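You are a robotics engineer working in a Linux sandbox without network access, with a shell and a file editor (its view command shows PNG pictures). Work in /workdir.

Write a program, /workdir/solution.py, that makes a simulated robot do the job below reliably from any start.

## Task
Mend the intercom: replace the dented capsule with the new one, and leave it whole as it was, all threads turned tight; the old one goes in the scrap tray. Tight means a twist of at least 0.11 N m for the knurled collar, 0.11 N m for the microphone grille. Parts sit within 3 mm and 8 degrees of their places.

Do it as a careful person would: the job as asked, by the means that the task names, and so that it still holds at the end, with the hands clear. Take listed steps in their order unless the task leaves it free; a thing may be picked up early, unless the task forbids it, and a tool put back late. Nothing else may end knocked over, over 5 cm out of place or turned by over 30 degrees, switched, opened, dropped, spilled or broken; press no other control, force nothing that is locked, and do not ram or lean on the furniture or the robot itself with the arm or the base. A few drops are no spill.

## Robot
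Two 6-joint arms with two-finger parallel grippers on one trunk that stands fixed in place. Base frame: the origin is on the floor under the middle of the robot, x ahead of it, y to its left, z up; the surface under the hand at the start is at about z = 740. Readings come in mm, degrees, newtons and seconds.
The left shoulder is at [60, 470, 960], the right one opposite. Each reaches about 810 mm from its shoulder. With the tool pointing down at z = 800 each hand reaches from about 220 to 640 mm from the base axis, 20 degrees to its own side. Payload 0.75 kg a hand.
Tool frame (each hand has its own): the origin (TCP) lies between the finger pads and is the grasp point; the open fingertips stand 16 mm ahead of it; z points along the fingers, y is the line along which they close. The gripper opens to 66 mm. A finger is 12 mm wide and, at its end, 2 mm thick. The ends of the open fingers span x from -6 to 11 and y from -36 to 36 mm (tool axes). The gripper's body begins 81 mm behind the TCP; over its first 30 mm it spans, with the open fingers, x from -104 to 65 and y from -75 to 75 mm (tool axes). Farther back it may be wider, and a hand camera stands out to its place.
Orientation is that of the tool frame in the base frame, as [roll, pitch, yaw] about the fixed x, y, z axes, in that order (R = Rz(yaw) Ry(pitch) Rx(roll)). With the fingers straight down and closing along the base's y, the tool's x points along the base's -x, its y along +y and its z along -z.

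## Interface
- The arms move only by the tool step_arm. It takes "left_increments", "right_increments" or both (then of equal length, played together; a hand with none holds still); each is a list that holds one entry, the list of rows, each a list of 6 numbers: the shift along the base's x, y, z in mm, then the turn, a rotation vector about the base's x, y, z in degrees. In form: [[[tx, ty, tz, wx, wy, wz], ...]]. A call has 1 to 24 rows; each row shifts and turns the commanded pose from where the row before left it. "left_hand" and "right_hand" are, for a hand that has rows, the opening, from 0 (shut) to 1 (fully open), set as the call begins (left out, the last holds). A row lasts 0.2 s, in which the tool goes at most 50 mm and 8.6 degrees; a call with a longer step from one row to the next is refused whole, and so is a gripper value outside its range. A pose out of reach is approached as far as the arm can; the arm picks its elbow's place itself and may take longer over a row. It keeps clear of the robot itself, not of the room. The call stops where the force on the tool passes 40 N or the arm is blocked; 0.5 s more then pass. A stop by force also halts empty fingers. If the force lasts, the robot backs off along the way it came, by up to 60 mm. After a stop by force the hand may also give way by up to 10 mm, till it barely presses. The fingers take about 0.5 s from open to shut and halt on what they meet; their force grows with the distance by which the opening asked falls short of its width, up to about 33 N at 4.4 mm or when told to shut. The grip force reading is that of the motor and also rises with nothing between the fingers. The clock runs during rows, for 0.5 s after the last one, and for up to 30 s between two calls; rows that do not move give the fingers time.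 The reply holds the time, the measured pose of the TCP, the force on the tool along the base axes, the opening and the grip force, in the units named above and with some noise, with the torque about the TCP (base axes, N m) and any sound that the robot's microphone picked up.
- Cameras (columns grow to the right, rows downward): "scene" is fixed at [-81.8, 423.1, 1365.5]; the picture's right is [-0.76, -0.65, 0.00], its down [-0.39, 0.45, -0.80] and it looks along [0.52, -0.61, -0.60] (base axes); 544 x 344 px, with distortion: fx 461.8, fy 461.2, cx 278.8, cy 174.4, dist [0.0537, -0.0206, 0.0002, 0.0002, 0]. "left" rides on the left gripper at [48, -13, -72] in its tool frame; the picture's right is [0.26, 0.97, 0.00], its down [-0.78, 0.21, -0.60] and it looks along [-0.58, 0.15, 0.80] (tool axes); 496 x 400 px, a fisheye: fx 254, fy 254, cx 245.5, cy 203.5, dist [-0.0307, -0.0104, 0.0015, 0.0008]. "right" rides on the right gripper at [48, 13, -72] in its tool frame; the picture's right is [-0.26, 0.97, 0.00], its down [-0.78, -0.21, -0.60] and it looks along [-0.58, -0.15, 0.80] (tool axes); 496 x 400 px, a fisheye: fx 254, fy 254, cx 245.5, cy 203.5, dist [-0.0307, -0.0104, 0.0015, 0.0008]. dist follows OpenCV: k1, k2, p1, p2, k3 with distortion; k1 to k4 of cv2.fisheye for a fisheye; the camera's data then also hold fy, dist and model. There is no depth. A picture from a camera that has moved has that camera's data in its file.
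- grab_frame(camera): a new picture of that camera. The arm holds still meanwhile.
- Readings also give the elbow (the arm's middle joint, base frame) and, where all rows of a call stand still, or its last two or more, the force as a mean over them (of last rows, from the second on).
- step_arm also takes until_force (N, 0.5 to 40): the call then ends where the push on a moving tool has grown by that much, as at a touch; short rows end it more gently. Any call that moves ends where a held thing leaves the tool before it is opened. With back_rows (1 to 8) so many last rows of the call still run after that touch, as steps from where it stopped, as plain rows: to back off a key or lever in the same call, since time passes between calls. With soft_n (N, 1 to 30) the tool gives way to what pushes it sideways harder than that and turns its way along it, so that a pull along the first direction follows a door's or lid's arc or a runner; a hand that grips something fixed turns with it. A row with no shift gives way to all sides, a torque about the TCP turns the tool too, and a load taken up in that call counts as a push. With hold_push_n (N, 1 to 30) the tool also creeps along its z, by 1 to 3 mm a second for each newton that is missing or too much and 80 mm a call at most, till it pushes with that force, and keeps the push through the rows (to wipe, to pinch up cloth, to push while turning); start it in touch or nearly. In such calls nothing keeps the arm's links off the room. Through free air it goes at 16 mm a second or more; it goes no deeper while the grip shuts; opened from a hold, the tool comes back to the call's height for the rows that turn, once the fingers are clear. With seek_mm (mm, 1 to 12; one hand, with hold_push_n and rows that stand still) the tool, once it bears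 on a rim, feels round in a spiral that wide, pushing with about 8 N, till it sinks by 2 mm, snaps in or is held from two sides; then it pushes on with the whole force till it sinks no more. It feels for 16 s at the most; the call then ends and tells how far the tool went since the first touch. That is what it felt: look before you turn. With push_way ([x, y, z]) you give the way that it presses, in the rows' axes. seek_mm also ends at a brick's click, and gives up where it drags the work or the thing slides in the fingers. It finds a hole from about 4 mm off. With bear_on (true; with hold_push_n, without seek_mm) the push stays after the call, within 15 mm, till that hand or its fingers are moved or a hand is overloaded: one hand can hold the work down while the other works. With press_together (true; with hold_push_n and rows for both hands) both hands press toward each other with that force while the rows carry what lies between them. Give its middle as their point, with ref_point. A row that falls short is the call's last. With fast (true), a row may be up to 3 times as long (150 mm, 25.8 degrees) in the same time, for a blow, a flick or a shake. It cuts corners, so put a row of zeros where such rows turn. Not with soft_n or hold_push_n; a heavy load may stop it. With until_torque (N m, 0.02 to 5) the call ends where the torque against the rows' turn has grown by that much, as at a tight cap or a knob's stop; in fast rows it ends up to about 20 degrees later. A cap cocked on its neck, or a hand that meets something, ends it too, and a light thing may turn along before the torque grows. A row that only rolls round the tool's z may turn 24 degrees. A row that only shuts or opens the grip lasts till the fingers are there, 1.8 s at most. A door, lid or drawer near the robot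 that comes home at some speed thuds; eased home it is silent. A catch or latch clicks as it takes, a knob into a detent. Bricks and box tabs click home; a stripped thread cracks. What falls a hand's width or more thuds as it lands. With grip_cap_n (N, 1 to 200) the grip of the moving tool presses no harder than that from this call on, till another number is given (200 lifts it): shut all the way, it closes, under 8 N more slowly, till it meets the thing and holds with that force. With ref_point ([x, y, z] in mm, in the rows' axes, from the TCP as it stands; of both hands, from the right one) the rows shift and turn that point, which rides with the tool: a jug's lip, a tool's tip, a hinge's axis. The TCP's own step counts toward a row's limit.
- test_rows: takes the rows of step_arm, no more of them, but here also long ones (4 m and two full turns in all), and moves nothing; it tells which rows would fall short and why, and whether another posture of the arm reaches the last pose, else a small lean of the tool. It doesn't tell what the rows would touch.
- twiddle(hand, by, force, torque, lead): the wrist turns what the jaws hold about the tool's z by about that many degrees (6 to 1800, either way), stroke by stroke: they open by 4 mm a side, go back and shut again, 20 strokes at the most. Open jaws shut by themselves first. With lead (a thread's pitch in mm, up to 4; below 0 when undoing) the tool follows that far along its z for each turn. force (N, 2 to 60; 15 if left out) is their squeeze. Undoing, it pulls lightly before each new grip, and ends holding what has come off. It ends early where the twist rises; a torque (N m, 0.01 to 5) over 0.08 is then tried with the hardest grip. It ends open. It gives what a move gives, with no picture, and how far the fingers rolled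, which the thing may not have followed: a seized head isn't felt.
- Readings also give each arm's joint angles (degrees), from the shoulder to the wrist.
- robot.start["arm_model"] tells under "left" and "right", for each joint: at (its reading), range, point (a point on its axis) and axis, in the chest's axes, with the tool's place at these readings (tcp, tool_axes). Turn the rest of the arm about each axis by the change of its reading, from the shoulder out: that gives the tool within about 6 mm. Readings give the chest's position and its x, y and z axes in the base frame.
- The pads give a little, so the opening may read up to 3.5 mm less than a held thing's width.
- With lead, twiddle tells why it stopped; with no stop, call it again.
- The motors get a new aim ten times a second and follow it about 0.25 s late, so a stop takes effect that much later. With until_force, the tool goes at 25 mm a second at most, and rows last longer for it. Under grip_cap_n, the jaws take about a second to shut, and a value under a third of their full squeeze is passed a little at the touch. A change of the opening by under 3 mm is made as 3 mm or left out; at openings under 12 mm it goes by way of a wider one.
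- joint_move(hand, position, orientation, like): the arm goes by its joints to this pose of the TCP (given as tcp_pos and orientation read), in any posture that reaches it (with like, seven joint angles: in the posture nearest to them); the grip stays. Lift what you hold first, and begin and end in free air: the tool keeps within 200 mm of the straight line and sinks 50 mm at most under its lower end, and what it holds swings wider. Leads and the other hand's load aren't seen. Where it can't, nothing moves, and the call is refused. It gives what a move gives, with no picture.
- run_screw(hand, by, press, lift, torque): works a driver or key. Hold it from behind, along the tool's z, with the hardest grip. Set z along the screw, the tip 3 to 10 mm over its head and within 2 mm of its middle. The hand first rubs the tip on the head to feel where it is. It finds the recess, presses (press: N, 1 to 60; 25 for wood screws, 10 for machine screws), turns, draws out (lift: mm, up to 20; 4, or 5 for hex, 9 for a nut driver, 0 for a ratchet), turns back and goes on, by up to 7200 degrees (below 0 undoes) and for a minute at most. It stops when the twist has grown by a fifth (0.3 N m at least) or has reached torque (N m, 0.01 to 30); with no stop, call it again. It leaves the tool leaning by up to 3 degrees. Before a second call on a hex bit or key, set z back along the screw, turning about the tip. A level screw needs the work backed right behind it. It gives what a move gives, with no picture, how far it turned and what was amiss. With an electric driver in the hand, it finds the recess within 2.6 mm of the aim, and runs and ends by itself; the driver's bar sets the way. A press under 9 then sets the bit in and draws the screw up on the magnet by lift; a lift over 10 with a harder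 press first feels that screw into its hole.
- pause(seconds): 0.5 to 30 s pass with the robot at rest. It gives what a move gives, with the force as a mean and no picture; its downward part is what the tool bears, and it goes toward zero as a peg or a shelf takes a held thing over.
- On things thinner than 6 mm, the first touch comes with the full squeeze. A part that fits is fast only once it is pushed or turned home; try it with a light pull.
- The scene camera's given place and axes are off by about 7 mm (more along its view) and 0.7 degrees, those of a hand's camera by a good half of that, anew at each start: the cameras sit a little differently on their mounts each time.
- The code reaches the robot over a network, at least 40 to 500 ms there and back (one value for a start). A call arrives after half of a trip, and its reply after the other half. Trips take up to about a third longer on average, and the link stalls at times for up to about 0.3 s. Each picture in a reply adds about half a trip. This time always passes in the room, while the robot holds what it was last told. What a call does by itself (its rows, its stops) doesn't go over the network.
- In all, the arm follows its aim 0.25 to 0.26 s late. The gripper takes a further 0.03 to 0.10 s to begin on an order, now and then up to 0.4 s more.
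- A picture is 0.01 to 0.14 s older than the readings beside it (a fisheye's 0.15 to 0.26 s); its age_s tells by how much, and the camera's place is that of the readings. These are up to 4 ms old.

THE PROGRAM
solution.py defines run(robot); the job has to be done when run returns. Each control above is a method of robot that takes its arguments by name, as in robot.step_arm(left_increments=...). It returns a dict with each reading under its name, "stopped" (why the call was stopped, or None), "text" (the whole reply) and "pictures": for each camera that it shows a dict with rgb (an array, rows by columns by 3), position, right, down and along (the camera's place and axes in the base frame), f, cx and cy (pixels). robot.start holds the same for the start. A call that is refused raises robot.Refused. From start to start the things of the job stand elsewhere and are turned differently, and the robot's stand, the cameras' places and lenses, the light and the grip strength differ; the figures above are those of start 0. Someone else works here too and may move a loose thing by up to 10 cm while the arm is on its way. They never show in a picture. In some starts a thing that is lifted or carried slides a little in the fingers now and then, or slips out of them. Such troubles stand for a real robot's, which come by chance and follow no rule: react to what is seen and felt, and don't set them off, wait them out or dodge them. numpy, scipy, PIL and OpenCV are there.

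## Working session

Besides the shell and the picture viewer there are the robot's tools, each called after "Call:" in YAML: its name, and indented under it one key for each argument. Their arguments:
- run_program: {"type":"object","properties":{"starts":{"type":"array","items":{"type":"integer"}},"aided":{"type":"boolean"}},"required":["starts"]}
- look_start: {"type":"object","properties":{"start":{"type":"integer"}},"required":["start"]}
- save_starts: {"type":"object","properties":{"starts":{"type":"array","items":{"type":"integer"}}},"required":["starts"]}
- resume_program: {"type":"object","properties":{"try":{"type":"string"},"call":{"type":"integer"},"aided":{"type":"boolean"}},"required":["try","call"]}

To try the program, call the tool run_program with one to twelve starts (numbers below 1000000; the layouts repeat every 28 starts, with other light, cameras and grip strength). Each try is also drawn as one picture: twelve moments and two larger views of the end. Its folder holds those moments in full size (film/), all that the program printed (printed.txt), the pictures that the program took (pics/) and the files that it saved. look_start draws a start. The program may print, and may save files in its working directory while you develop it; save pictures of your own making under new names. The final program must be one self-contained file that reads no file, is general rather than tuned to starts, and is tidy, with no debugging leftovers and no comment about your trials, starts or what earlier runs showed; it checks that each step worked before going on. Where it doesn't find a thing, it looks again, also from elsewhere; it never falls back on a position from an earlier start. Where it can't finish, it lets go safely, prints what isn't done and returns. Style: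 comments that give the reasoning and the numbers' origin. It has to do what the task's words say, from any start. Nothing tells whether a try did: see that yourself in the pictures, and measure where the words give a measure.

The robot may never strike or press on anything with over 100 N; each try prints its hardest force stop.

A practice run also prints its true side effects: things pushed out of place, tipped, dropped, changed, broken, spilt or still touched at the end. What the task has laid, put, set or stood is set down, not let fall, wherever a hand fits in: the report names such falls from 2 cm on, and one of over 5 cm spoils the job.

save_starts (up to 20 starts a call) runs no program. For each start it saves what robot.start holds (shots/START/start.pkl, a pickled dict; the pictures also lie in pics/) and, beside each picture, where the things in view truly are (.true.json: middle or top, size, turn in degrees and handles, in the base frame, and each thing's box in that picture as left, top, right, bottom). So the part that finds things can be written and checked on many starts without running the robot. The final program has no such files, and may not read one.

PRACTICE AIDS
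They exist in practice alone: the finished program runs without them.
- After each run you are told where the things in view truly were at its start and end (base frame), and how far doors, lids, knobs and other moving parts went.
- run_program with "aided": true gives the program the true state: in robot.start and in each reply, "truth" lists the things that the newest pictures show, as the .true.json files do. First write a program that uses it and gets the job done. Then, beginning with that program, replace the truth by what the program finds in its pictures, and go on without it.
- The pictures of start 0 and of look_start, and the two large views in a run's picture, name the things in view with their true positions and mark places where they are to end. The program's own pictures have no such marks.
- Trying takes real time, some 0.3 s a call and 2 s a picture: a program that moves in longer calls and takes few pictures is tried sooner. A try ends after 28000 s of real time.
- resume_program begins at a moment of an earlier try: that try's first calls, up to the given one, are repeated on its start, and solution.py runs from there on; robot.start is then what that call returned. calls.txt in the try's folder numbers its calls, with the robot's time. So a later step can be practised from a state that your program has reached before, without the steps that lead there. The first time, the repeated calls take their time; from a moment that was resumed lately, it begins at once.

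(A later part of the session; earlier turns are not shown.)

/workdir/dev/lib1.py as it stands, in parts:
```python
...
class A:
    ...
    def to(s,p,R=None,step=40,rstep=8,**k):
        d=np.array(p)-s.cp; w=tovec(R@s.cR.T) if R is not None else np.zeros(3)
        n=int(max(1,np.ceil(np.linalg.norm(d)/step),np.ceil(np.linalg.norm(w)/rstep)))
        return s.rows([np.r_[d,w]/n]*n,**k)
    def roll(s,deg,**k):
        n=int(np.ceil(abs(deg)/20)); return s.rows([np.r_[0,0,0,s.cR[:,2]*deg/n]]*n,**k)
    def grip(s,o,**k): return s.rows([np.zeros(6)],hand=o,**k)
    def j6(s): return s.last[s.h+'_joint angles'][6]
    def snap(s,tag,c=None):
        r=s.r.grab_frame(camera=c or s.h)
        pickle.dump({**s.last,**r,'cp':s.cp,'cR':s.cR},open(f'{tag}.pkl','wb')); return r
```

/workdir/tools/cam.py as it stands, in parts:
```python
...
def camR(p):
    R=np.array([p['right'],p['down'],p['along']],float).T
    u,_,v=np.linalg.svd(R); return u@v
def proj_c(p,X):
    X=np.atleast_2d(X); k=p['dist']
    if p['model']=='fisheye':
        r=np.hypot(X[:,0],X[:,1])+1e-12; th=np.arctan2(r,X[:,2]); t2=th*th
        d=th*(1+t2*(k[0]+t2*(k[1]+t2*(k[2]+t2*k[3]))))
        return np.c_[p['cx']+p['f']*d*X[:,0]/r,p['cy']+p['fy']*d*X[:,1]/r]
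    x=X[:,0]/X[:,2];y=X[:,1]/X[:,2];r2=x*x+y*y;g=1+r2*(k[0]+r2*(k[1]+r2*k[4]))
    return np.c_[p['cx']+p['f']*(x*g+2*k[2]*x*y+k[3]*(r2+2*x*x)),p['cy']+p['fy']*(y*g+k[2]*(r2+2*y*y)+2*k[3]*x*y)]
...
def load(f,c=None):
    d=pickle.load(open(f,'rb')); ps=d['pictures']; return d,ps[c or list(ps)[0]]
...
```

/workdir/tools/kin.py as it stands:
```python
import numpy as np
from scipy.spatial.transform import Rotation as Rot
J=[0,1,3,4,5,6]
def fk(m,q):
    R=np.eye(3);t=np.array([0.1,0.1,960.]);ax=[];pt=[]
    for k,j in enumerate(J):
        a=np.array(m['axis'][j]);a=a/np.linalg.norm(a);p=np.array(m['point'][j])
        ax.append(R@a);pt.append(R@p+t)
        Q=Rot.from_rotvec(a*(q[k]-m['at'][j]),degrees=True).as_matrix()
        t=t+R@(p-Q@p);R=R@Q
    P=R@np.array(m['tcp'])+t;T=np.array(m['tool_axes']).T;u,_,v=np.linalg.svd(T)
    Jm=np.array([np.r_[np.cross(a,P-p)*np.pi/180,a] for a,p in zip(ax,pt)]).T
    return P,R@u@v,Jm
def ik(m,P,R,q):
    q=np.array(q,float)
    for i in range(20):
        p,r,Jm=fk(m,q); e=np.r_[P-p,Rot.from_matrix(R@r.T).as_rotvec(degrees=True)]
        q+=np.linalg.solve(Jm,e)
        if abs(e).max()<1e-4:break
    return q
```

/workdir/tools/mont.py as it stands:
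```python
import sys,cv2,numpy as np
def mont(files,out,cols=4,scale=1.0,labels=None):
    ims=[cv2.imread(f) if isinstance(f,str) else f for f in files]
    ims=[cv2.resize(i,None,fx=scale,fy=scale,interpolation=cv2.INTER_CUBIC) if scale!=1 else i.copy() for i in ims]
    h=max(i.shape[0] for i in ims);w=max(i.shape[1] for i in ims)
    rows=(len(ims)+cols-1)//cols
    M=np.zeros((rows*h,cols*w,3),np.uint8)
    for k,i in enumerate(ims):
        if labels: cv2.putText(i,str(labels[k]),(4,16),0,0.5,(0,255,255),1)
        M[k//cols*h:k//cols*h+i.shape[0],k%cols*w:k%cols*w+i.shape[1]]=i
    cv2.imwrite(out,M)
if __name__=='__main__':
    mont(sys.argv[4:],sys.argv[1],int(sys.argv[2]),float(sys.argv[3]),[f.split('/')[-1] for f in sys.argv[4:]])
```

```bash
cd /workdir; cat > tools/an1.py <<'E'
import sys,pickle; sys.path.insert(0,'tools')
from kin import *
np.set_printoptions(precision=2,suppress=True,linewidth=150)
for k,s in enumerate((0,3,4)):
    log,am=pickle.load(open(f'runs/009_start{s}/log.pkl','rb')); m=am['right']
    Q=[];C=[];E=[]
    for l in log:
        q=np.array(l['right_joint angles'])[J]; p,R,_=fk(m,q); Rm=Rot.from_euler('xyz',l['right_orientation'],degrees=True).as_matrix()
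        E.append(np.r_[p-l['right_tcp_pos'],Rot.from_matrix(R@Rm.T).as_rotvec(degrees=True)])
        Q.append(q);C.append(ik(m,l['cp'],l['cR'],q))
    Q=np.array(Q);C=np.array(C);E=np.array(E)
    print('fk err',E.mean(0),E.std(0))
    dq=np.diff(Q,axis=0)[-62:-2]; e=(C-Q)[1:][-62:-2]
    for j in range(6):
        f=lambda m:(m.sum(),round(e[m,j].mean(),2),round(e[m,j].std(),2)) if m.any() else None
        print(j,'pos',f(dq[:,j]>.15),'neg',f(dq[:,j]<-.15),'still',f(abs(dq[:,j])<.05), 'range',e[:,j].min().round(2),e[:,j].max().round(2))
    if k==0:
      for i in list(range(10,27))+list(range(60,75)): print(np.array(log[i]['right_tcp_pos']),Q[i],C[i]-Q[i])
E
python3 tools/an1.py | sed 's/np.[a-z0-9]*//g'
```

```text
fk err [ 0.12  0.03 -0.08 -0.01  0.    0.01] [0.22 0.24 0.3  0.05 0.03 0.05]
0 pos ((15), (-0.02), (0.11)) neg ((17), (-0.2), (0.09)) still ((16), (-0.04), (0.12)) range -0.34 0.23
1 pos ((11), (0.62), (0.26)) neg ((8), (-0.9), (0.67)) still ((35), (-0.12), (0.45)) range -1.26 1.06
2 pos ((23), (-0.31), (0.37)) neg ((28), (-1.2), (0.41)) still ((4), (-0.34), (0.05)) range -1.98 0.33
3 pos ((18), (0.47), (0.15)) neg ((24), (0.2), (0.11)) still ((10), (0.31), (0.19)) range -0.09 0.82
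4 pos ((27), (0.73), (0.29)) neg ((25), (0.13), (0.28)) still ((5), (0.23), (0.15)) range -0.45 1.22
5 pos ((22), (0.06), (0.14)) neg ((22), (-0.34), (0.22)) still ((13), (-0.07), (0.22)) range -0.77 0.29
[345.8 -48.6 946.1] [55.9 32.1 64.9 -0.1 82.6 55.7] [-0.09  0.47  0.38  0.14 -0.43  0.05]
[346.8 -48.4 896.7] [55.8 34.4 70.6 -0.1 74.6 55.7] [ 0.01  0.48  0.45  0.14 -0.5   0.05]
[344.8 -51.  890. ] [ 56.2  35.5  70.   -1.1  76.  160.2] [-0.39 -0.65  1.1   1.12 -2.   -0.14]
[345.9 -49.4 889.5] [ 56.2  35.5  70.   -1.1  75.4 121.1] [-0.39 -0.64  1.09  1.15 -1.37 -1.05]
[345.  -50.7 883. ] [56.2 35.5 71.4 -1.  74.  81. ] [-0.39 -0.63 -0.34  1.05  0.07 -0.96]
[344.1 -50.5 880.9] [55.9 35.5 71.8  0.1 73.4 40.2] [-0.09 -0.62 -0.76 -0.06  0.71 -0.15]
[342.9 -50.9 882. ] [55.7 35.5 71.6  0.7 74.  -0.3] [ 0.12 -0.61 -0.57 -0.7   0.12  0.37]
[343.5 -51.4 885. ] [ 55.5  35.5  71.1   1.1  74.8 -40.6] [ 0.32 -0.61 -0.07 -1.13 -0.69  0.68]
[344.4 -50.7 889.3] [ 55.5  35.7  69.8   1.   76.2 -80.2] [ 0.33 -0.83  1.25 -1.04 -2.13  0.29]
[345.1 -51.6 889.7] [  55.5   35.9   69.4    0.7   76.9 -119.9] [ 0.33 -1.04  1.68 -0.74 -2.87 -0.01]
[345.8 -51.8 889.5] [  55.8   36.1   69.    -0.5   77.1 -159.1] [ 0.02 -1.25  2.1   0.49 -3.1  -0.82]
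[345.2 -49.5 888.4] [ 55.6  36.1  69.1   0.7  76.5 -81. ] [ 0.23 -1.23  1.95 -0.74 -2.43  1.09]
[343.7 -51.3 878.9] [55.5 35.9 71.4  0.9 74.1 -0.9] [ 0.32 -1.01 -0.37 -0.9   0.02  0.97]
[344.4 -53.2 879.1] [55.9 35.6 71.9 -0.6 73.8 80. ] [-0.09 -0.73 -0.84  0.65  0.27  0.04]
[345.1 -52.8 887.3] [ 56.   35.6  70.3  -1.   75.9 160.1] [-0.19 -0.75  0.8   1.02 -1.9  -0.04]
[344.3 -50.6 880.6] [55.9 35.6 71.7 -0.1 73.6 40.2] [-0.09 -0.72 -0.66  0.14  0.51 -0.25]
[344.5 -50.9 880.7] [55.9 35.6 71.7 -0.1 73.6 55.6] [-0.09 -0.72 -0.65  0.14  0.5   0.15]
[346.2 -51.5 895.6] [55.8 34.6 70.5 -0.3 75.4 56. ] [-0.17  0.45 -1.56  0.3   1.07 -0.04]
[346.6 -51.9 899.7] [55.7 34.6 69.7 -0.4 76.6 55.8] [ 0.22  0.05 -0.69  0.14  0.2  -0.17]
[345.4 -52.2 890.4] [55.8 34.6 71.5 -0.5 74.3 55.9] [ 0.23 -0.84 -0.04  0.26 -0.02  0.27]
[345.7 -50.9 896.6] [55.6 34.5 70.4  0.2 75.6 55.9] [-0.22 -0.09 -0.92  0.48  0.55 -0.26]
[343.9 -53.7 891.5] [55.8 34.4 71.5 -0.1 75.  56.2] [ 0.03 -0.92 -0.34  0.24  0.25 -0.03]
[343.8 -53.3 892.8] [55.8 34.4 71.3 -0.1 75.2 55.2] [-0.12 -0.17 -1.3   0.12  0.64  0.06]
[343.8 -52.7 893.1] [55.8 34.4 71.3 -0.1 75.1 55.2] [ 0.14 -0.42 -0.36  0.36 -0.33  0.02]
[343.5 -51.8 894.9] [55.9 34.4 71.  -0.1 75.4 55.7] [ 0.08  0.23 -1.78  0.46  1.02  0.02]
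[344.8 -49.5 895.7] [55.9 34.4 70.8 -0.1 74.9 56. ] [-0.08  0.17 -0.75  0.26  0.08 -0.05]
[346.5 -50.  898.2] [55.7 34.4 70.3  0.  75.5 56. ] [-0.16  0.72 -1.63  0.39  1.08 -0.09]
[346.  -51.2 898.9] [55.7 34.4 70.2 -0.1 76.  56. ] [ 0.03  0.5  -1.47  0.33  0.78 -0.03]
[346.  -51.7 897.7] [55.8 34.4 70.4 -0.3 75.6 56.6] [ 0.19 -0.01 -0.52 -0.03  0.49  0.05]
[345.5 -49.8 897.5] [55.8 34.4 70.5  0.1 75.3 55. ] [-0.18  0.48 -1.07  0.43  0.44 -0.16]
[346.2 -50.3 897.4] [55.7 34.4 70.4  0.1 75.3 55. ] [-0.21 -0.44 -0.19  0.3   0.07  0.03]
[346.9 -50.8 897.6] [55.6 34.4 70.5 -0.1 75.3 55. ] [ 0.03 -0.22 -0.56  0.07  0.25  0.26]
fk err [ 0.08  0.07  0.04  0.01 -0.01  0.01] [0.23 0.23 0.25 0.04 0.05 0.05]
0 pos ((16), (0.08), (0.16)) neg ((18), (-0.2), (0.14)) still ((18), (0.01), (0.16)) range -0.51 0.33
1 pos ((9), (0.58), (0.34)) neg ((7), (-0.78), (0.19)) still ((37), (0.02), (0.45)) range -1.18 1.06
2 pos ((19), (-0.48), (0.3)) neg ((22), (-1.29), (0.36)) still ((11), (-0.87), (0.37)) range -1.8 0.11
3 pos ((16), (0.26), (0.15)) neg ((22), (-0.16), (0.16)) still ((12), (-0.04), (0.16)) range -0.49 0.54
4 pos ((22), (0.69), (0.22)) neg ((25), (0.29), (0.23)) still ((5), (0.39), (0.07)) range -0.2 1.04
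5 pos ((20), (0.11), (0.16)) neg ((22), (-0.13), (0.18)) still ((4), (-0.25), (0.15)) range -0.48 0.56
fk err [ 0.04  0.21  0.09  0.01 -0.    0.01] [0.24 0.23 0.27 0.05 0.05 0.04]
0 pos ((15), (0.12), (0.07)) neg ((18), (-0.19), (0.12)) still ((19), (-0.01), (0.15)) range -0.45 0.27
1 pos ((9), (0.59), (0.16)) neg ((9), (-0.77), (0.37)) still ((32), (-0.16), (0.34)) range -1.11 0.81
2 pos ((18), (-0.32), (0.2)) neg ((23), (-1.18), (0.3)) still ((12), (-0.53), (0.36)) range -1.63 0.1
3 pos ((20), (0.39), (0.2)) neg ((21), (0.05), (0.14)) still ((7), (0.26), (0.15)) range -0.15 0.67
4 pos ((24), (0.71), (0.24)) neg ((26), (0.23), (0.25)) still ((3), (0.26), (0.13)) range -0.22 1.07
5 pos ((24), (0.07), (0.25)) neg ((23), (-0.34), (0.18)) still ((6), (-0.19), (0.32)) range -0.75 0.47
```

```bash
cd /workdir; cat > tools/an2.py <<'E'
import sys,pickle; sys.path.insert(0,'tools')
from kin import *
np.set_printoptions(precision=2,suppress=True,linewidth=150)
for k,s in enumerate((0,3,4)):
    log,am=pickle.load(open(f'runs/009_start{s}/log.pkl','rb')); m=am['right']
    print(s,np.array(m['tcp']),Rot.from_matrix(np.array(m['tool_axes']).T).as_euler('xyz',degrees=True))
    for i,l in enumerate(log[:30]):
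        Rm=Rot.from_euler('xyz',l['right_orientation'],degrees=True).as_matrix()
        if k==0 or 10<i<27: print(i,'dp',np.array(l['right_tcp_pos'])-l['cp'],'dR base',Rot.from_matrix(Rm@l['cR'].T).as_rotvec(degrees=True),'tool',Rot.from_matrix(l['cR'].T@Rm).as_rotvec(degrees=True),l['right_joint angles'][6],l['right_torque'])
    if k==1: break
E
python3 tools/an2.py
```

```text
0 [ 372.2 -188.3   38. ] [-179.39   -0.6  -179.79]
0 dp [1.1 3.2 6.5] dR base [ 0.6 -0.4 -0.2] tool [-0.6 -0.4  0.2] 15.2 [-0.01, -0.25, 0.0]
1 dp [-1.5 -0.5  9.2] dR base [ 0.46 -0.7  -0.11] tool [-0.46 -0.7  -0.09] 7.3 [-0.05, 0.16, 0.04]
2 dp [-1.3 -0.7  8. ] dR base [ 0.45 -0.6  -0.11] tool [-0.46 -0.6  -0.09] 7.2 [-0.1, 0.16, 0.03]
3 dp [-1.1 -0.5  7.7] dR base [ 0.55 -0.7  -0.05] tool [-0.52 -0.7  -0.19] 7.2 [-0.07, 0.16, 0.05]
4 dp [-1.4 -0.6  7.2] dR base [ 0.55 -0.6  -0.05] tool [-0.52 -0.6  -0.18] 7.2 [-0.01, -0.16, 0.01]
5 dp [-1.5 -0.5  7.2] dR base [ 0.55 -0.5  -0.05] tool [-0.52 -0.5  -0.18] 7.1 [-0.06, 0.14, 0.01]
6 dp [-1.5 -1.1  7.1] dR base [ 0.64 -0.5  -0.39] tool [-0.74 -0.5   0.09] 7.1 [-0.05, 0.1, 0.03]
7 dp [-1.7 -1.   7. ] dR base [ 0.73 -0.5  -0.33] tool [-0.8 -0.5 -0. ] 7.0 [-0.06, 0.12, 0.04]
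8 dp [-1.3 -0.1  1.6] dR base [0.5 0.5 0.1] tool [-0.5  0.5 -0.1] 13.9 [0.08, -0.17, -0.01]
9 dp [-1.  -0.7  0.6] dR base [-0.1 -0.   0.4] tool [ 0.1 -0.  -0.4] 55.5 [0.16, 0.02, 0.02]
10 dp [-0.2  0.4  6.1] dR base [ 0.3 -0.3  0.1] tool [-0.3 -0.3 -0.1] 55.7 [-0.09, 0.15, -0.03]
11 dp [0.8 0.6 6.7] dR base [ 0.3 -0.3  0.1] tool [-0.3 -0.3 -0.1] 55.7 [-0.12, 0.15, 0.0]
12 dp [-1.2 -2.   0. ] dR base [-1.87 -0.05  0.61] tool [-0.51 -1.8  -0.61] 160.2 [0.18, -0.09, 0.04]
13 dp [-0.1 -0.4 -0.5] dR base [-1.39 -0.33 -0.4 ] tool [ 0.3 -1.4  0.4] 121.1 [-0.15, 0.1, 0.03]
14 dp [-1.  -1.7 -7. ] dR base [-1.28 -0.41 -0.21] tool [ 1.   -0.9   0.21] 81.0 [-0.14, 0.06, -0.02]
15 dp [-1.9 -1.5 -9.1] dR base [-0.55  0.47 -0.1 ] tool [0.4 0.6 0.1] 40.2 [-0.11, 0.06, 0.01]
16 dp [-3.1 -1.9 -8. ] dR base [-0.52  1.2   0.09] tool [-0.7   1.1  -0.09] -0.3 [-0.15, 0.05, 0.02]
17 dp [-2.5 -2.4 -5. ] dR base [-0.47  1.66 -0.  ] tool [-1.7  0.3  0. ] -40.6 [0.14, -0.15, 0.01]
18 dp [-1.6 -1.7 -0.7] dR base [-0.79  1.76 -0.39] tool [-1.8  -0.71  0.39] -80.2 [0.17, -0.07, 0.01]
19 dp [-0.9 -2.6 -0.3] dR base [-1.36  1.81 -0.58] tool [-1.49 -1.71  0.58] -119.9 [0.2, -0.08, -0.04]
20 dp [-0.2 -2.8 -0.5] dR base [-2.08  0.86 -0.68] tool [-1.19 -1.91  0.68] -159.1 [0.17, -0.08, -0.04]
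21 dp [-0.8 -0.5 -1.6] dR base [-1.09  1.61  0.71] tool [-1.9  -0.39 -0.71] -81.0 [-0.22, 0.08, 0.01]
22 dp [ -2.3  -2.3 -11.1] dR base [-0.71  1.45  0.49] tool [-0.79  1.4  -0.49] -0.9 [-0.14, 0.14, -0.03]
23 dp [ -1.6  -4.2 -10.9] dR base [-1.4  0.3  0.4] tool [ 1.4 -0.3 -0.4] 80.0 [0.07, -0.08, -0.02]
24 dp [-0.9 -3.8 -2.7] dR base [-2.11  0.22  0.41] tool [-0.31 -2.1  -0.41] 160.1 [0.14, -0.09, 0.01]
25 dp [-1.7 -1.6 -9.4] dR base [-0.74  0.41 -0.1 ] tool [0.6 0.6 0.1] 40.2 [-0.22, 0.05, 0.06]
26 dp [-1.5 -1.9 -9.3] dR base [-0.7  0.4  0.2] tool [ 0.7  0.4 -0.2] 55.6 [0.12, -0.03, -0.01]
27 dp [-2.89 -2.72 -3.26] dR base [-0.08  0.02  0.07] tool [ 0.09  0.02 -0.07] 53.8 [0.13, -0.07, -0.01]
28 dp [ -2.91  -2.27 -10.1 ] dR base [-1.61  0.36  0.51] tool [ 1.63  0.31 -0.46] 56.6 [-0.18, 0.06, 0.05]
29 dp [-3.32 -1.14 -9.47] dR base [-0.9   0.34 -0.12] tool [0.9  0.35 0.14] 54.8 [0.16, -0.02, -0.02]
3 [ 298.1 -190.2  124.3] [-179.28   -0.46 -179.9 ]
11 dp [ 1.4 -2.5  5.1] dR base [ 0.4 -0.3 -0.1] tool [-0.4 -0.3  0.1] 49.3 [-0.06, 0.12, -0.05]
12 dp [-1.9 -3.2 -0.3] dR base [-1.79  0.35  0.3 ] tool [-0.3 -1.8 -0.3] 160.7 [0.02, -0.02, 0.01]
13 dp [-0.9 -2.6 -2.3] dR base [-1.29 -0.24 -0.4 ] tool [ 0.2 -1.3  0.4] 121.4 [-0.1, 0.1, 0.0]
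14 dp [-1.9 -1.4 -3.7] dR base [-0.81  0.01 -0.1 ] tool [ 0.7 -0.4  0.1] 80.9 [-0.11, 0.1, -0.02]
15 dp [-2.9 -1.3 -5.3] dR base [-0.34  0.25 -0.1 ] tool [0.3 0.3 0.1] 40.6 [-0.15, 0.05, 0.03]
16 dp [-3.5 -2.  -5.3] dR base [-0.01  1.06 -0.1 ] tool [-0.8  0.7  0.1] -0.1 [0.05, -0.09, 0.01]
17 dp [-3.9 -3.3 -3.9] dR base [-0.38  1.51 -0.11] tool [-1.5   0.4   0.11] -40.2 [0.1, -0.11, 0.01]
18 dp [-3.2 -2.7 -0.1] dR base [-0.67  1.77 -0.29] tool [-1.8  -0.6   0.29] -80.0 [-0.01, 0.04, -0.02]
19 dp [-1.2 -4.1  0.3] dR base [-1.36  1.39 -0.68] tool [-1.59 -1.11  0.68] -119.4 [0.15, -0.08, -0.01]
20 dp [-1.1 -3.1  0.1] dR base [-1.83  1.04 -0.68] tool [-1.09 -1.81  0.68] -158.8 [-0.04, 0.06, 0.0]
21 dp [-1.8 -0.2 -0.1] dR base [-0.79  1.42  0.7 ] tool [-1.6  -0.29 -0.7 ] -80.7 [-0.14, 0.05, 0.04]
22 dp [-2.2 -1.1 -6. ] dR base [-0.24  1.26  0.29] tool [-0.8   1.   -0.29] -0.5 [-0.11, 0.11, -0.01]
23 dp [-1.4 -1.9 -7. ] dR base [-0.88  0.29  0.3 ] tool [ 0.9 -0.2 -0.3] 80.3 [0.0, 0.07, -0.01]
24 dp [-2.6 -4.3 -4.4] dR base [-2.13  0.59  0.2 ] tool [-0.2 -2.2 -0.2] 160.8 [-0.09, 0.01, -0.02]
25 dp [-2.  -1.9 -7.4] dR base [-0.6  0.5  0.1] tool [ 0.5  0.6 -0.1] 39.5 [-0.11, 0.07, 0.02]
26 dp [-1.6 -2.4 -7.5] dR base [-0.7  0.4  0. ] tool [ 0.7  0.4 -0. ] 49.7 [0.11, 0.04, 0.0]
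```

```bash
cd /workdir; cat > tools/an3.py <<'E'
import sys,pickle; sys.path.insert(0,'tools')
from kin import *
np.set_printoptions(precision=2,suppress=True,linewidth=150)
DOWN=np.diag([-1.,1,-1])
for k,s in enumerate((0,3,4)):
    log,am=pickle.load(open(f'runs/009_start{s}/log.pkl','rb')); m=am['right']
    st=pickle.load(open(f'shots/{s}/start.pkl','rb'))
    R0=Rot.from_euler('xyz',st['right_orientation'],degrees=True).as_matrix()
    Q=[];C=[]
    for l in log:
        q=np.array(l['right_joint angles'])[J]
        Q.append(q);C.append(ik(m,l['cp'],l['cR']@R0.T@DOWN,q))
    Q=np.array(Q);C=np.array(C)
    dq=np.diff(Q,axis=0)[-62:-2]; e=(C-Q)[1:][-62:-2]
    for j in range(6):
        f=lambda m:(m.sum(),round(e[m,j].mean(),2),round(e[m,j].std(),2)) if m.any() else None
        print(j,'pos',f(dq[:,j]>.15),'neg',f(dq[:,j]<-.15),'still',f(abs(dq[:,j])<.05), 'range',e[:,j].min().round(2),e[:,j].max().round(2))
    if k<1:
      for i in list(range(0,40)): print(i,Q[i],C[i]-Q[i])
E
python3 tools/an3.py | sed 's/np.[a-z0-9]*//g'; python3 -c "
import pickle
for s in range(40):
    d=pickle.load(open(f'shots/{s}/start.pkl','rb')); print(d['left_orientation'],d['right_orientation'],end=' | ')
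"
```

```text
0 pos ((15), (0.04), (0.11)) neg ((17), (-0.14), (0.09)) still ((16), (0.02), (0.12)) range -0.28 0.29
1 pos ((11), (-0.01), (0.26)) neg ((8), (-1.49), (0.65)) still ((35), (-0.73), (0.45)) range -1.86 0.43
2 pos ((23), (0.75), (0.36)) neg ((28), (-0.1), (0.41)) still ((4), (0.74), (0.05)) range -0.85 1.34
3 pos ((18), (0.32), (0.16)) neg ((24), (0.03), (0.12)) still ((10), (0.15), (0.19)) range -0.26 0.69
4 pos ((27), (-0.58), (0.29)) neg ((25), (-1.16), (0.28)) still ((5), (-1.07), (0.16)) range -1.71 -0.12
5 pos ((22), (0.37), (0.14)) neg ((22), (-0.04), (0.22)) still ((13), (0.24), (0.21)) range -0.45 0.6
0 [ 15.1 -30.4 128.6   0.4  81.3  15.2] [-0.82 -0.34  1.46  0.06 -1.32 -0.84]
1 [ 10.1   0.  134.1   4.9  69.9   7.3] [-0.15  1.75  0.27  0.17 -1.92  0.04]
2 [ 10.    0.3 134.1   4.9  69.7   7.2] [-0.05  1.45  0.27  0.17 -1.72  0.14]
3 [ 10.    0.3 134.1   4.9  69.6   7.2] [-0.05  1.45  0.27  0.17 -1.62  0.14]
4 [ 10.    0.4 134.1   4.9  69.6   7.2] [-0.05  1.35  0.27  0.17 -1.62  0.14]
5 [ 10.    0.4 134.2   5.   69.6   7.1] [-0.05  1.35  0.17  0.07 -1.62  0.24]
6 [  9.7   0.4 134.2   5.1  69.6   7.1] [ 0.25  1.35  0.17 -0.03 -1.62  0.24]
7 [  9.7   0.4 134.2   5.1  69.6   7. ] [ 0.25  1.35  0.17 -0.03 -1.62  0.34]
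8 [ 14.2 -30.2 129.4   0.6  81.2  13.9] [ 0.08 -0.54  0.66 -0.14 -1.22  0.46]
9 [55.9 31.8 55.1  0.  93.2 55.5] [-0.03 -0.61  1.04 -0.12 -1.35  0.52]
10 [55.9 32.1 64.9 -0.1 82.6 55.7] [-0.03 -0.19  1.51 -0.02 -1.74  0.34]
11 [55.8 34.4 70.6 -0.1 74.6 55.7] [ 0.07 -0.12  1.51 -0.02 -1.8   0.36]
12 [ 56.2  35.5  70.   -1.1  76.  160.2] [-0.08 -0.39  0.64  0.33 -1.43  0.58]
13 [ 56.2  35.5  70.   -1.1  75.4 121.1] [-0.07 -0.8   1.36  0.29 -1.71 -0.29]
14 [56.2 35.5 71.4 -1.  74.  81. ] [-0.2  -1.13  0.55  0.54 -1.   -0.41]
15 [55.9 35.5 71.8  0.1 73.4 40.2] [-0.12 -1.23  0.31  0.01 -0.6   0.  ]
16 [55.7 35.5 71.6  0.7 74.  -0.3] [-0.12 -1.04  0.19 -0.07 -0.81  0.16]
17 [ 55.5  35.5  71.1   1.1  74.8 -40.6] [-0.01 -0.67  0.03 -0.25 -0.8   0.31]
18 [ 55.5  35.7  69.8   1.   76.2 -80.2] [ 0.06 -0.47  0.63 -0.32 -1.37  0.03]
19 [  55.5   35.9   69.4    0.7   76.9 -119.9] [ 0.24 -0.44  0.62 -0.51 -1.59  0.05]
20 [  55.8   36.1   69.    -0.5   77.1 -159.1] [ 0.16 -0.69  1.1   0.12 -1.9  -0.38]
21 [ 55.6  36.1  69.1   0.7  76.5 -81. ] [-0.04 -0.87  1.33 -0.02 -1.67  0.83]
22 [55.5 35.9 71.4  0.9 74.1 -0.9] [ 0.08 -1.44  0.39 -0.27 -0.91  0.76]
23 [55.9 35.6 71.9 -0.6 73.8 80. ] [ 0.1  -1.23  0.05  0.14 -0.8   0.59]
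24 [ 56.   35.6  70.3  -1.   75.9 160.1] [ 0.12 -0.49  0.34  0.23 -1.33  0.68]
25 [55.9 35.6 71.7 -0.1 73.6 40.2] [-0.12 -1.33  0.41  0.21 -0.8  -0.1 ]
26 [55.9 35.6 71.7 -0.1 73.6 55.6] [-0.03 -1.32  0.41 -0.02 -0.8   0.46]
27 [55.5 35.5 70.  -0.1 76.9 53.8] [-0.04 -0.08 -0.43 -0.09 -0.41  0.21]
28 [55.4 35.5 69.8  1.5 75.5 56.6] [-0.24 -1.54  0.78  0.46 -1.58  0.21]
29 [54.9 35.5 69.1  0.3 78.2 54.8] [-0.22 -1.21  0.28  0.04 -0.79 -0.21]
30 [56.3 35.5 69.9 -0.3 76.5 55.5] [-0.1  -0.78  0.94 -0.1  -1.25  0.37]
31 [55.1 34.2 70.7  1.  75.2 54.2] [-0.2  -1.86  1.27  0.69 -1.45 -0.18]
32 [55.1 34.2 71.2  0.5 73.8 55.8] [ 0.15 -0.6   1.28 -0.01 -1.37  0.23]
33 [56.1 35.2 67.2  0.  78.1 56.7] [ 0.22 -0.31  0.49 -0.21 -0.85  0.53]
34 [55.8 34.  73.1 -0.4 72.1 55.6] [-0.24 -1.82  1.06  0.28 -1.16 -0.34]
35 [56.5 35.  68.1  0.4 78.5 57.9] [ 0.06 -0.13  0.08  0.17 -0.67  0.46]
36 [56.1 33.2 74.  -0.5 72.6 57.9] [-0.23 -1.82  1.34  0.08 -1.71  0.05]
37 [56.1 33.1 74.2 -0.8 72.3 56. ] [-0.21 -0.53  0.21  0.18 -0.82 -0.45]
38 [56.9 35.4 68.5 -0.8 77.3 55.6] [ 0.03  0.29 -0.42  0.23 -0.28 -0.09]
39 [56.6 35.6 68.1 -0.4 77.3 54.7] [-0.28 -0.35  0.31  0.53 -1.26 -0.24]
0 pos ((16), (0.05), (0.16)) neg ((18), (-0.23), (0.14)) still ((18), (-0.03), (0.16)) range -0.55 0.3
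1 pos ((9), (0.04), (0.34)) neg ((7), (-1.3), (0.2)) still ((37), (-0.51), (0.44)) range -1.71 0.52
2 pos ((19), (0.37), (0.3)) neg ((22), (-0.41), (0.36)) still ((11), (-0.0), (0.37)) range -0.92 0.97
3 pos ((16), (0.35), (0.16)) neg ((22), (-0.08), (0.16)) still ((12), (0.04), (0.17)) range -0.41 0.62
4 pos ((22), (-0.5), (0.22)) neg ((25), (-0.91), (0.24)) still ((5), (-0.8), (0.07)) range -1.39 -0.15
5 pos ((20), (0.16), (0.16)) neg ((22), (-0.1), (0.19)) still ((4), (-0.21), (0.15)) range -0.46 0.6
0 pos ((15), (0.19), (0.07)) neg ((18), (-0.13), (0.12)) still ((19), (0.05), (0.15)) range -0.38 0.34
1 pos ((9), (0.2), (0.16)) neg ((9), (-1.15), (0.37)) still ((32), (-0.55), (0.34)) range -1.49 0.42
2 pos ((18), (0.28), (0.2)) neg ((23), (-0.57), (0.3)) still ((12), (0.07), (0.36)) range -1.01 0.7
3 pos ((20), (0.24), (0.2)) neg ((21), (-0.11), (0.14)) still ((7), (0.1), (0.16)) range -0.32 0.52
4 pos ((24), (-0.16), (0.24)) neg ((26), (-0.64), (0.25)) still ((3), (-0.62), (0.13)) range -1.09 0.21
5 pos ((24), (0.31), (0.25)) neg ((23), (-0.11), (0.17)) still ((6), (0.04), (0.32)) range -0.52 0.72
[179.2, -0.6, 179.8] [-179.4, -0.6, -179.8] | [179.2, -0.6, 179.8] [-179.4, -0.6, -179.9] | [179.2, -0.5, 179.7] [-179.5, -0.5, -180.0] | [179.2, -0.6, 179.7] [-179.3, -0.5, -179.9] | [179.0, -0.4, 179.7] [-179.7, -0.6, -179.9] | [179.2, -0.6, 179.7] [-179.6, -0.7, -179.7] | [179.3, -0.6, 179.8] [-179.4, -0.5, -179.8] | [179.0, -0.4, 179.7] [180.0, -0.7, 180.0] | [179.2, -0.5, 179.7] [-179.7, -0.7, 180.0] | [179.1, -0.6, 179.8] [-179.4, -0.6, -179.9] | [179.3, -0.6, 179.8] [-179.5, -0.6, -180.0] | [179.1, -0.6, 179.7] [-179.5, -0.4, -180.0] | [179.3, -0.5, 179.8] [-179.4, -0.6, -179.8] | [179.3, -0.6, 179.7] [-179.4, -0.7, -179.8] | [179.2, -0.6, 179.7] [-179.5, -0.6, -179.9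] | [179.2, -0.6, 179.8] [-179.5, -0.4, -179.8] | [179.2, -0.6, 179.8] [-179.5, -0.6, -179.9] | [179.2, -0.4, 179.8] [-179.5, -0.5, -179.8] | [179.1, -0.5, 179.8] [-179.7, -0.6, 179.7] | [179.2, -0.6, 179.7] [-180.0, -0.7, -179.9] | [179.1, -0.5, 179.6] [-179.5, -0.6, -179.9] | [179.2, -0.5, 179.8] [-179.5, -0.6, -179.9] | [179.4, -0.6, 179.8] [-179.5, -0.6, -179.7] | [179.2, -0.6, 179.8] [-179.4, -0.6, -179.7] | [179.2, -0.6, 179.7] [-179.5, -0.6, -179.9] | [179.0, -0.6, 179.7] [-179.6, -0.6, -179.9] | [179.3, -0.5, 179.7] [-179.2, -0.6, -179.8] | [179.2, -0.5, 179.6] [-180.0, -0.6, -179.9] | [179.2, -0.6, 179.8] [-179.2, -0.5, -179.8] | [179.2, -0.6, 179.8] [-179.7, -0.8, -179.9] | [179.1, -0.4, 179.8] [-179.7, -0.7, -179.8] | [179.2, -0.6, 179.6] [-179.8, -0.9, -180.0] | [179.0, -0.4, 179.7] [-179.6, -0.6, -179.9] | [179.2, -0.6, 179.8] [-179.5, -0.7, -179.8] | [179.2, -0.6, 179.7] [-179.5, -0.7, -179.9] | [179.6, -0.2, 179.7] [-179.7, -0.6, -180.0] | [179.1, -0.5, 179.7] [-179.6, -0.7, -180.0] | [179.2, -0.5, 179.8] [-179.5, -0.6, -180.0] | [179.3, -0.6, 179.7] [-179.5, -0.7, -179.9] | [179.1, -0.6, 179.8] [-179.5, -0.7, -179.8] | 
```

```bash
cd /workdir
rm pics/m1.png; python3 -c "
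import sys,cv2; sys.path.insert(0,'tools')
from mont import mont
from cam import *
d='runs/009_start3/'
g=lambda f:(255*(load(d+f+'.pkl')[1]['rgb'][:,:,::-1]/255.)**.7).astype('uint8')
mont([g(f) for f in ('f_right_100','f_right_50','f_right_0','f_left_100','s0','s1')],'pics/m1.png',3,1.2)
"
```

```text
(no output)
```

View /workdir/pics/m1.png

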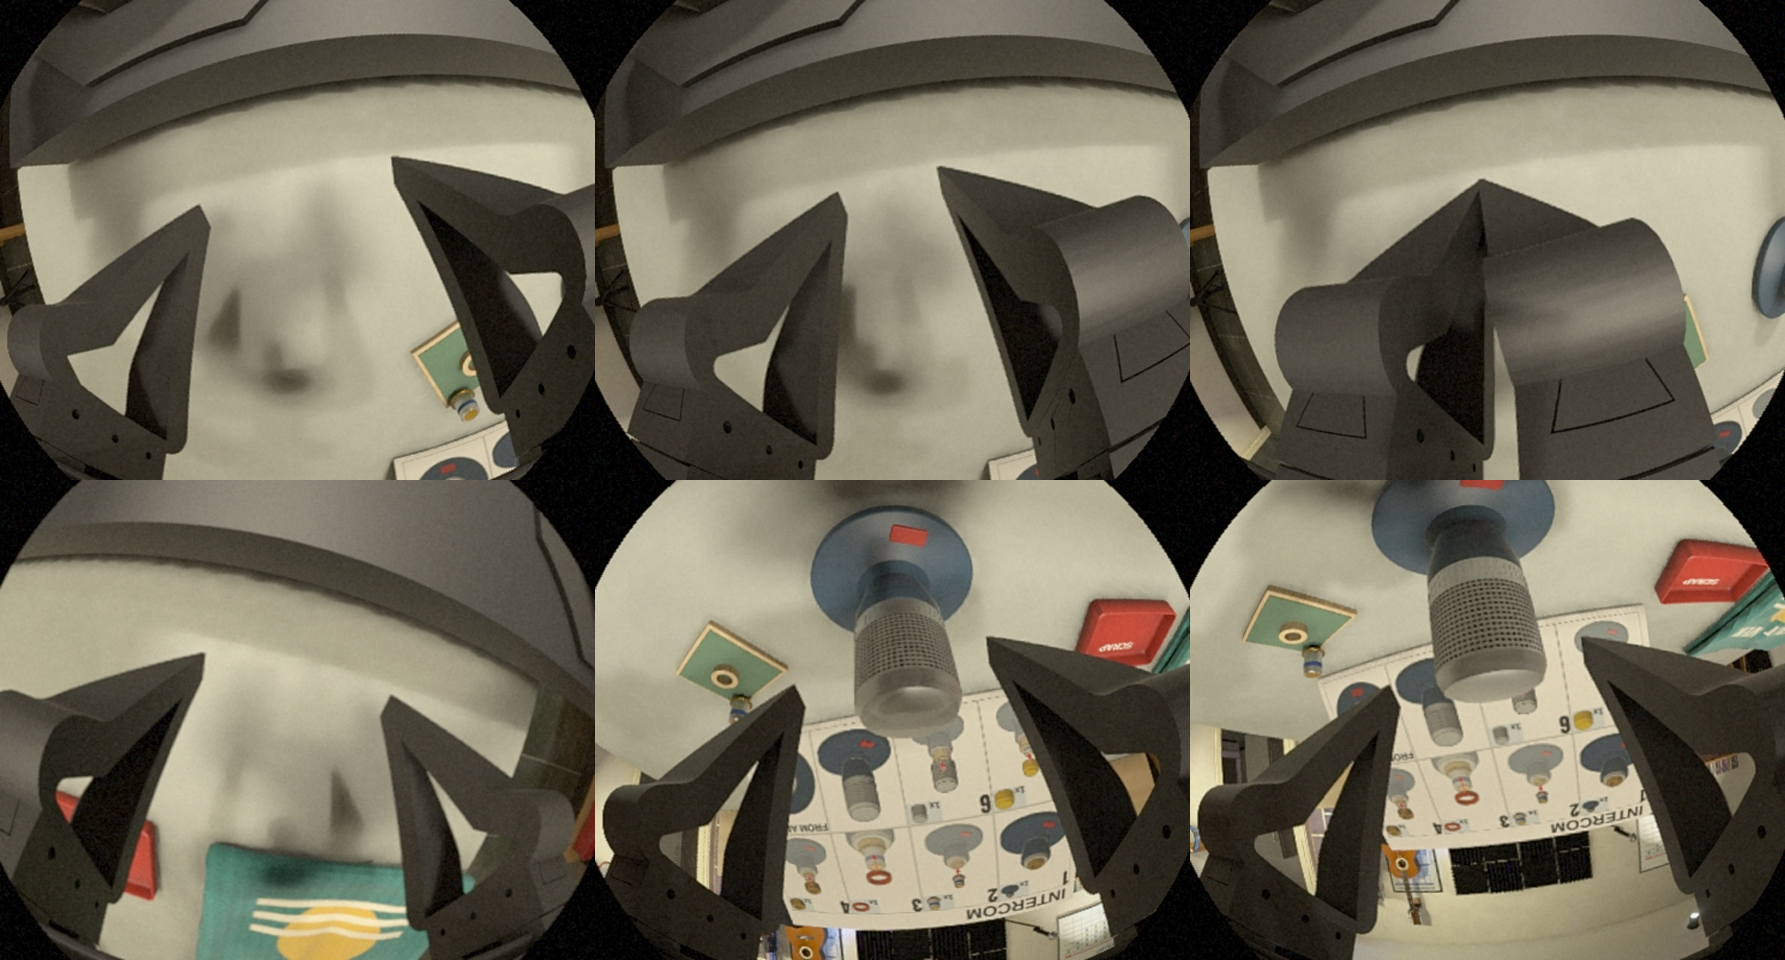

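```bash
cd /workdir; cat > tools/fing.py <<'E'
import sys,pickle; sys.path.insert(0,'tools')
from cam import *
from mont import mont
from scipy.optimize import least_squares
np.set_printoptions(precision=2,suppress=True,linewidth=150)
def rv(v): return Rot.from_rotvec(v,degrees=True).as_matrix()
# nominal mounts, averaged from readings
NOM={}
for h in('left','right'):
    Rs=[];ts=[]
    for s in range(40):
        d=pickle.load(open(f'shots/{s}/start.pkl','rb'));p=d['pictures'][h]
        R=Rot.from_euler('xyz',d[h+'_orientation'],degrees=True).as_matrix()
        Rs.append(R.T@camR(p));ts.append((p['position']-d[h+'_tcp_pos'])@R)
    NOM[h]=(Rot.from_matrix(Rs).mean().as_matrix(),np.mean(ts,0))
    if __name__=='__main__': print(h,NOM[h][1],np.std(ts,0),Rot.from_matrix(NOM[h][0]).as_rotvec(degrees=True),np.round(NOM[h][0],4).tolist())
if __name__=='__main__':
    print([(pickle.load(open(f'shots/{s}/start.pkl','rb'))['pictures']['right'][k]) for s in range(4) for k in('f','cx','cy','dist')])
    ims=[]
    for f in ('f_right_100','f_right_50'):
        d,p=load(f'runs/009_start3/{f}.pkl'); print(d['right_gripper_width'])
        im=(255*(p['rgb'][:,:,::-1]/255.)**.6).astype('uint8')[110:400,40:480]
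        im=cv2.resize(im,None,fx=2,fy=2,interpolation=cv2.INTER_CUBIC); ims.append(im)
    mont(ims,'pics/m1.png',2)
E
rm pics/m1.png; python3 tools/fing.py
```

```text
left [ 48.27 -12.92 -71.25] [0.53 0.52 0.25] [-31.15 -23.98  72.43] [[0.256, -0.7758, -0.5767], [0.9667, 0.2055, 0.1527], [0.0001, -0.5966, 0.8026]]
right [ 48.36  12.77 -72.  ] [0.2  0.27 0.19] [-25.67 -33.37 100.79] [[-0.2559, -0.7758, -0.5768], [0.9667, -0.2052, -0.1528], [0.0002, -0.5967, 0.8025]]
[254.0, 245.5, 203.5, array([-0.03, -0.01,  0.  ,  0.  ]), 254.0, 245.5, 203.5, array([-0.03, -0.01,  0.  ,  0.  ]), 254.0, 245.5, 203.5, array([-0.03, -0.01,  0.  ,  0.  ]), 254.0, 245.5, 203.5, array([-0.03, -0.01,  0.  ,  0.  ])]
66.0
33.0
```

View /workdir/pics/m1.png

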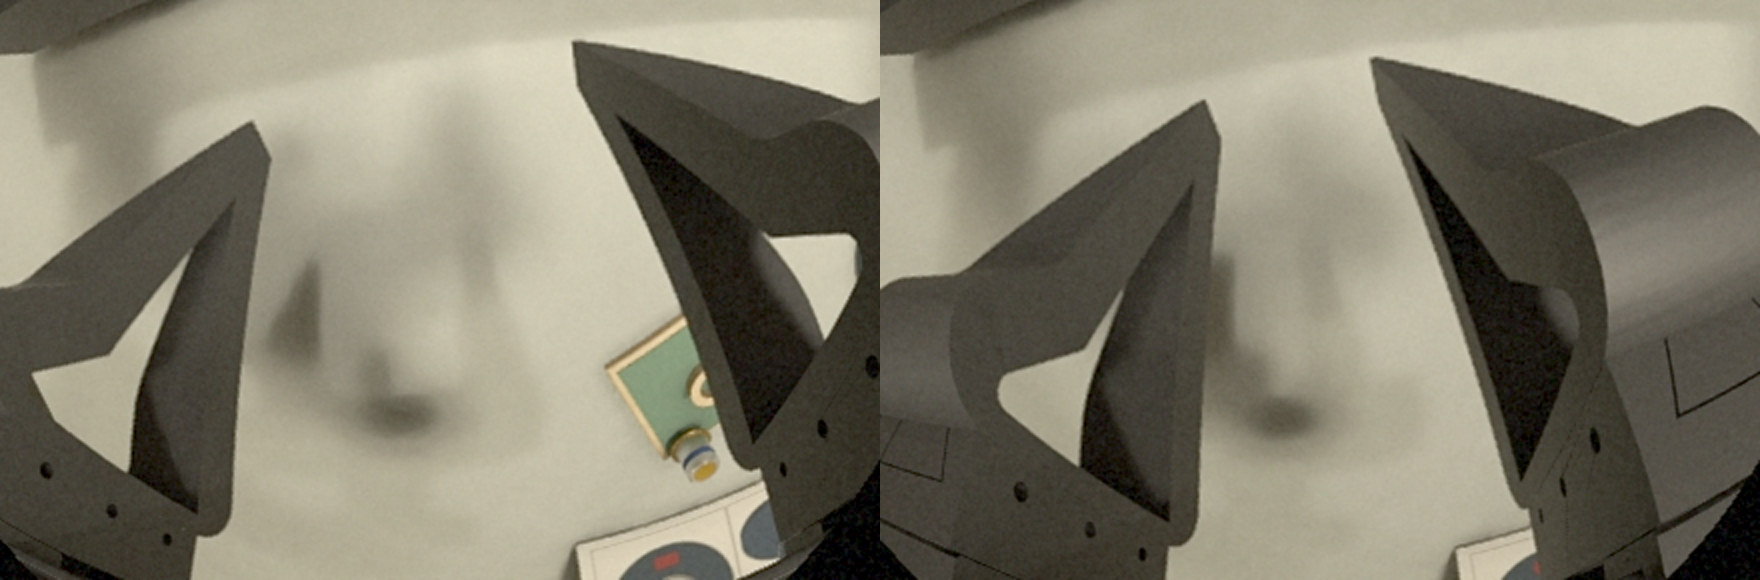

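```bash
cd /workdir; cat > tools/fing2.py <<'E'
from fing import *
d,p=load('runs/009_start3/f_right_100.pkl'); R0,t0=NOM['right']
obs=[(66,-1,0,166,171),(66,-1,1,175,190),(66,-1,2,155.5,362.5),(66,-1,3,55,252.5),(66,1,0,326,131),(66,1,1,329,154),(66,1,2,405.5,335),(66,1,3,472,161),
(33,-1,0,202.5,160),(33,-1,1,210.5,180),(33,-1,2,198,370),(33,1,0,285.5,139),(33,1,1,289,160),(33,1,2,355,352)]
def res(x):
    P=x[:12].reshape(4,3); R=rv(x[12:15])@R0; t=t0+x[15:18]; r=[]
    for w,s,k,u,v in obs:
        X=P[k]*[1,s,1]+[0,s*w/2,0]; r+=list((proj_c(p,(X-t)@R)[0]-[u-.25,v-.25])*(.1 if k==3 else 1))
    return np.r_[r,x[12:15]/.4,x[15:18]/3]
x0=np.r_[6,0,16,-6,0,16,-6,0,-60,15,20,-20,np.zeros(6)]
o=least_squares(res,x0);print(o.x[:12].reshape(4,3),o.x[12:],o.fun)
E
python3 tools/fing2.py
```

```text
[[  9.88   0.04  16.72]
 [  0.73  -0.3   15.77]
 [-26.81   7.89 -50.13]
 [ 14.16  33.91 -27.78]] [ 0.41  0.    0.48  0.   -0.45  0.  ] [ 0.11 -0.77 -0.13 -1.   -0.32  3.56 -0.03 -0.19  0.79  0.11  0.3  -0.75 -0.78 -0.28  0.03  0.14 -0.01 -0.14  0.1  -0.09 -0.49 -1.23 -0.3   0.59
  0.14  1.65 -0.21 -1.43  1.03  0.    1.21  0.   -0.15  0.  ]
```

```bash
cd /workdir; cat >> dev/lib1.py <<'E'
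_init=A.__init__
def _i(s,robot,h):
    _init(s,robot,h)
    if robot.start['time']==0: s.cR=DOWN.copy()
A.__init__=_i
E
cat > dev/e7.py <<'E'
def run(robot):
    L=A(robot,'left'); a=A(robot,'right')
    a.to([300,-30,960],DOWN)
    L.to([300,200,1000],rv([0,0,-90])@DOWN)
    R=rv([-54,0,0])@rv([0,0,-90])@DOWN
    L.to([300,120,980],R)
    L.to([310,50,985],R)
    for o in (1,0):
        a.grip(o); L.snap(f'side{o}')
    a.roll(90); L.snap('front0'); a.grip(.5); L.snap('front5')
    a.roll(-180);  L.snap('back5'); a.grip(0); L.snap('back0'); a.roll(90); a.grip(1)
    L.to([300,250,1000],rv([0,0,-90])@DOWN)
    m=[t for t in robot.start['truth'] if t['name']=='intercom microphone'][0]['centre']
    a.to([m[0],m[1],960]); a.to([m[0],m[1],884]); a.to([m[0],m[1],896]);a.to([m[0],m[1],887]);a.to([m[0],m[1],890]);
    a.roll(160-a.j6())
    for i in range(8):
        a.snap(f'r{i}'); a.roll(-40)
    for i in range(8,12):
        a.snap(f'r{i}'); a.roll(80)
    for i in range(12,16):
        a.snap(f'r{i}'); a.roll(-300 if i%2==0 else 300)
    pickle.dump((a.log,robot.start['arm_model']),open('log.pkl','wb'))
E
cat dev/lib1.py dev/e7.py > solution.py
```

```text
(no output)
```

Call:
run_program:
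  starts: [3]
  aided: true

```text
start 3: the program ran to its end; ended at 63 s after 57 calls; force stops 0; side effects: none; picture: runs/010_start3/film.png
truly, at the start (base frame, mm): intercom microphone middle [353.0, -125.0, 778.0], turned -112.0 degrees; new capsule middle [449.0, -303.0, 763.0], turned 119.0 degrees; microphone grille middle [353.0, -125.0, 831.0], turned -112.0 degrees; scrap tray top [433.0, 108.0, 744.0], turned -87.0 degrees; scrap tray middle [433.0, 108.0, 751.0], turned -87.0 degrees; capsule board middle [406.0, -295.0, 748.0], turned -64.0 degrees; intercom leaflet middle [621.0, -153.0, 873.0], turned -86.0 degrees
truly, at the end (base frame, mm): intercom microphone middle [353.0, -125.0, 778.0], turned -112.0 degrees; new capsule middle [449.0, -303.0, 763.0], turned 119.0 degrees; microphone grille middle [353.0, -125.0, 831.0], turned -112.0 degrees; capsule board middle [406.0, -295.0, 748.0], turned -64.0 degrees; intercom leaflet middle [621.0, -153.0, 873.0], turned -86.0 degrees; scrap tray middle [433.0, 108.0, 751.0], turned -87.0 degrees; t-shirt middle [548.0, 355.0, 751.0], its own corners (two of the hem, then the upper outer ends) [[705.0, 400.0, 749.0], [705.0, 308.0, 750.0], [603.0, 255.0, 750.0], [603.0, 456.0, 750.0]], the middle of its top edge [731.0, 355.0, 742.0], 29% lying open
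```

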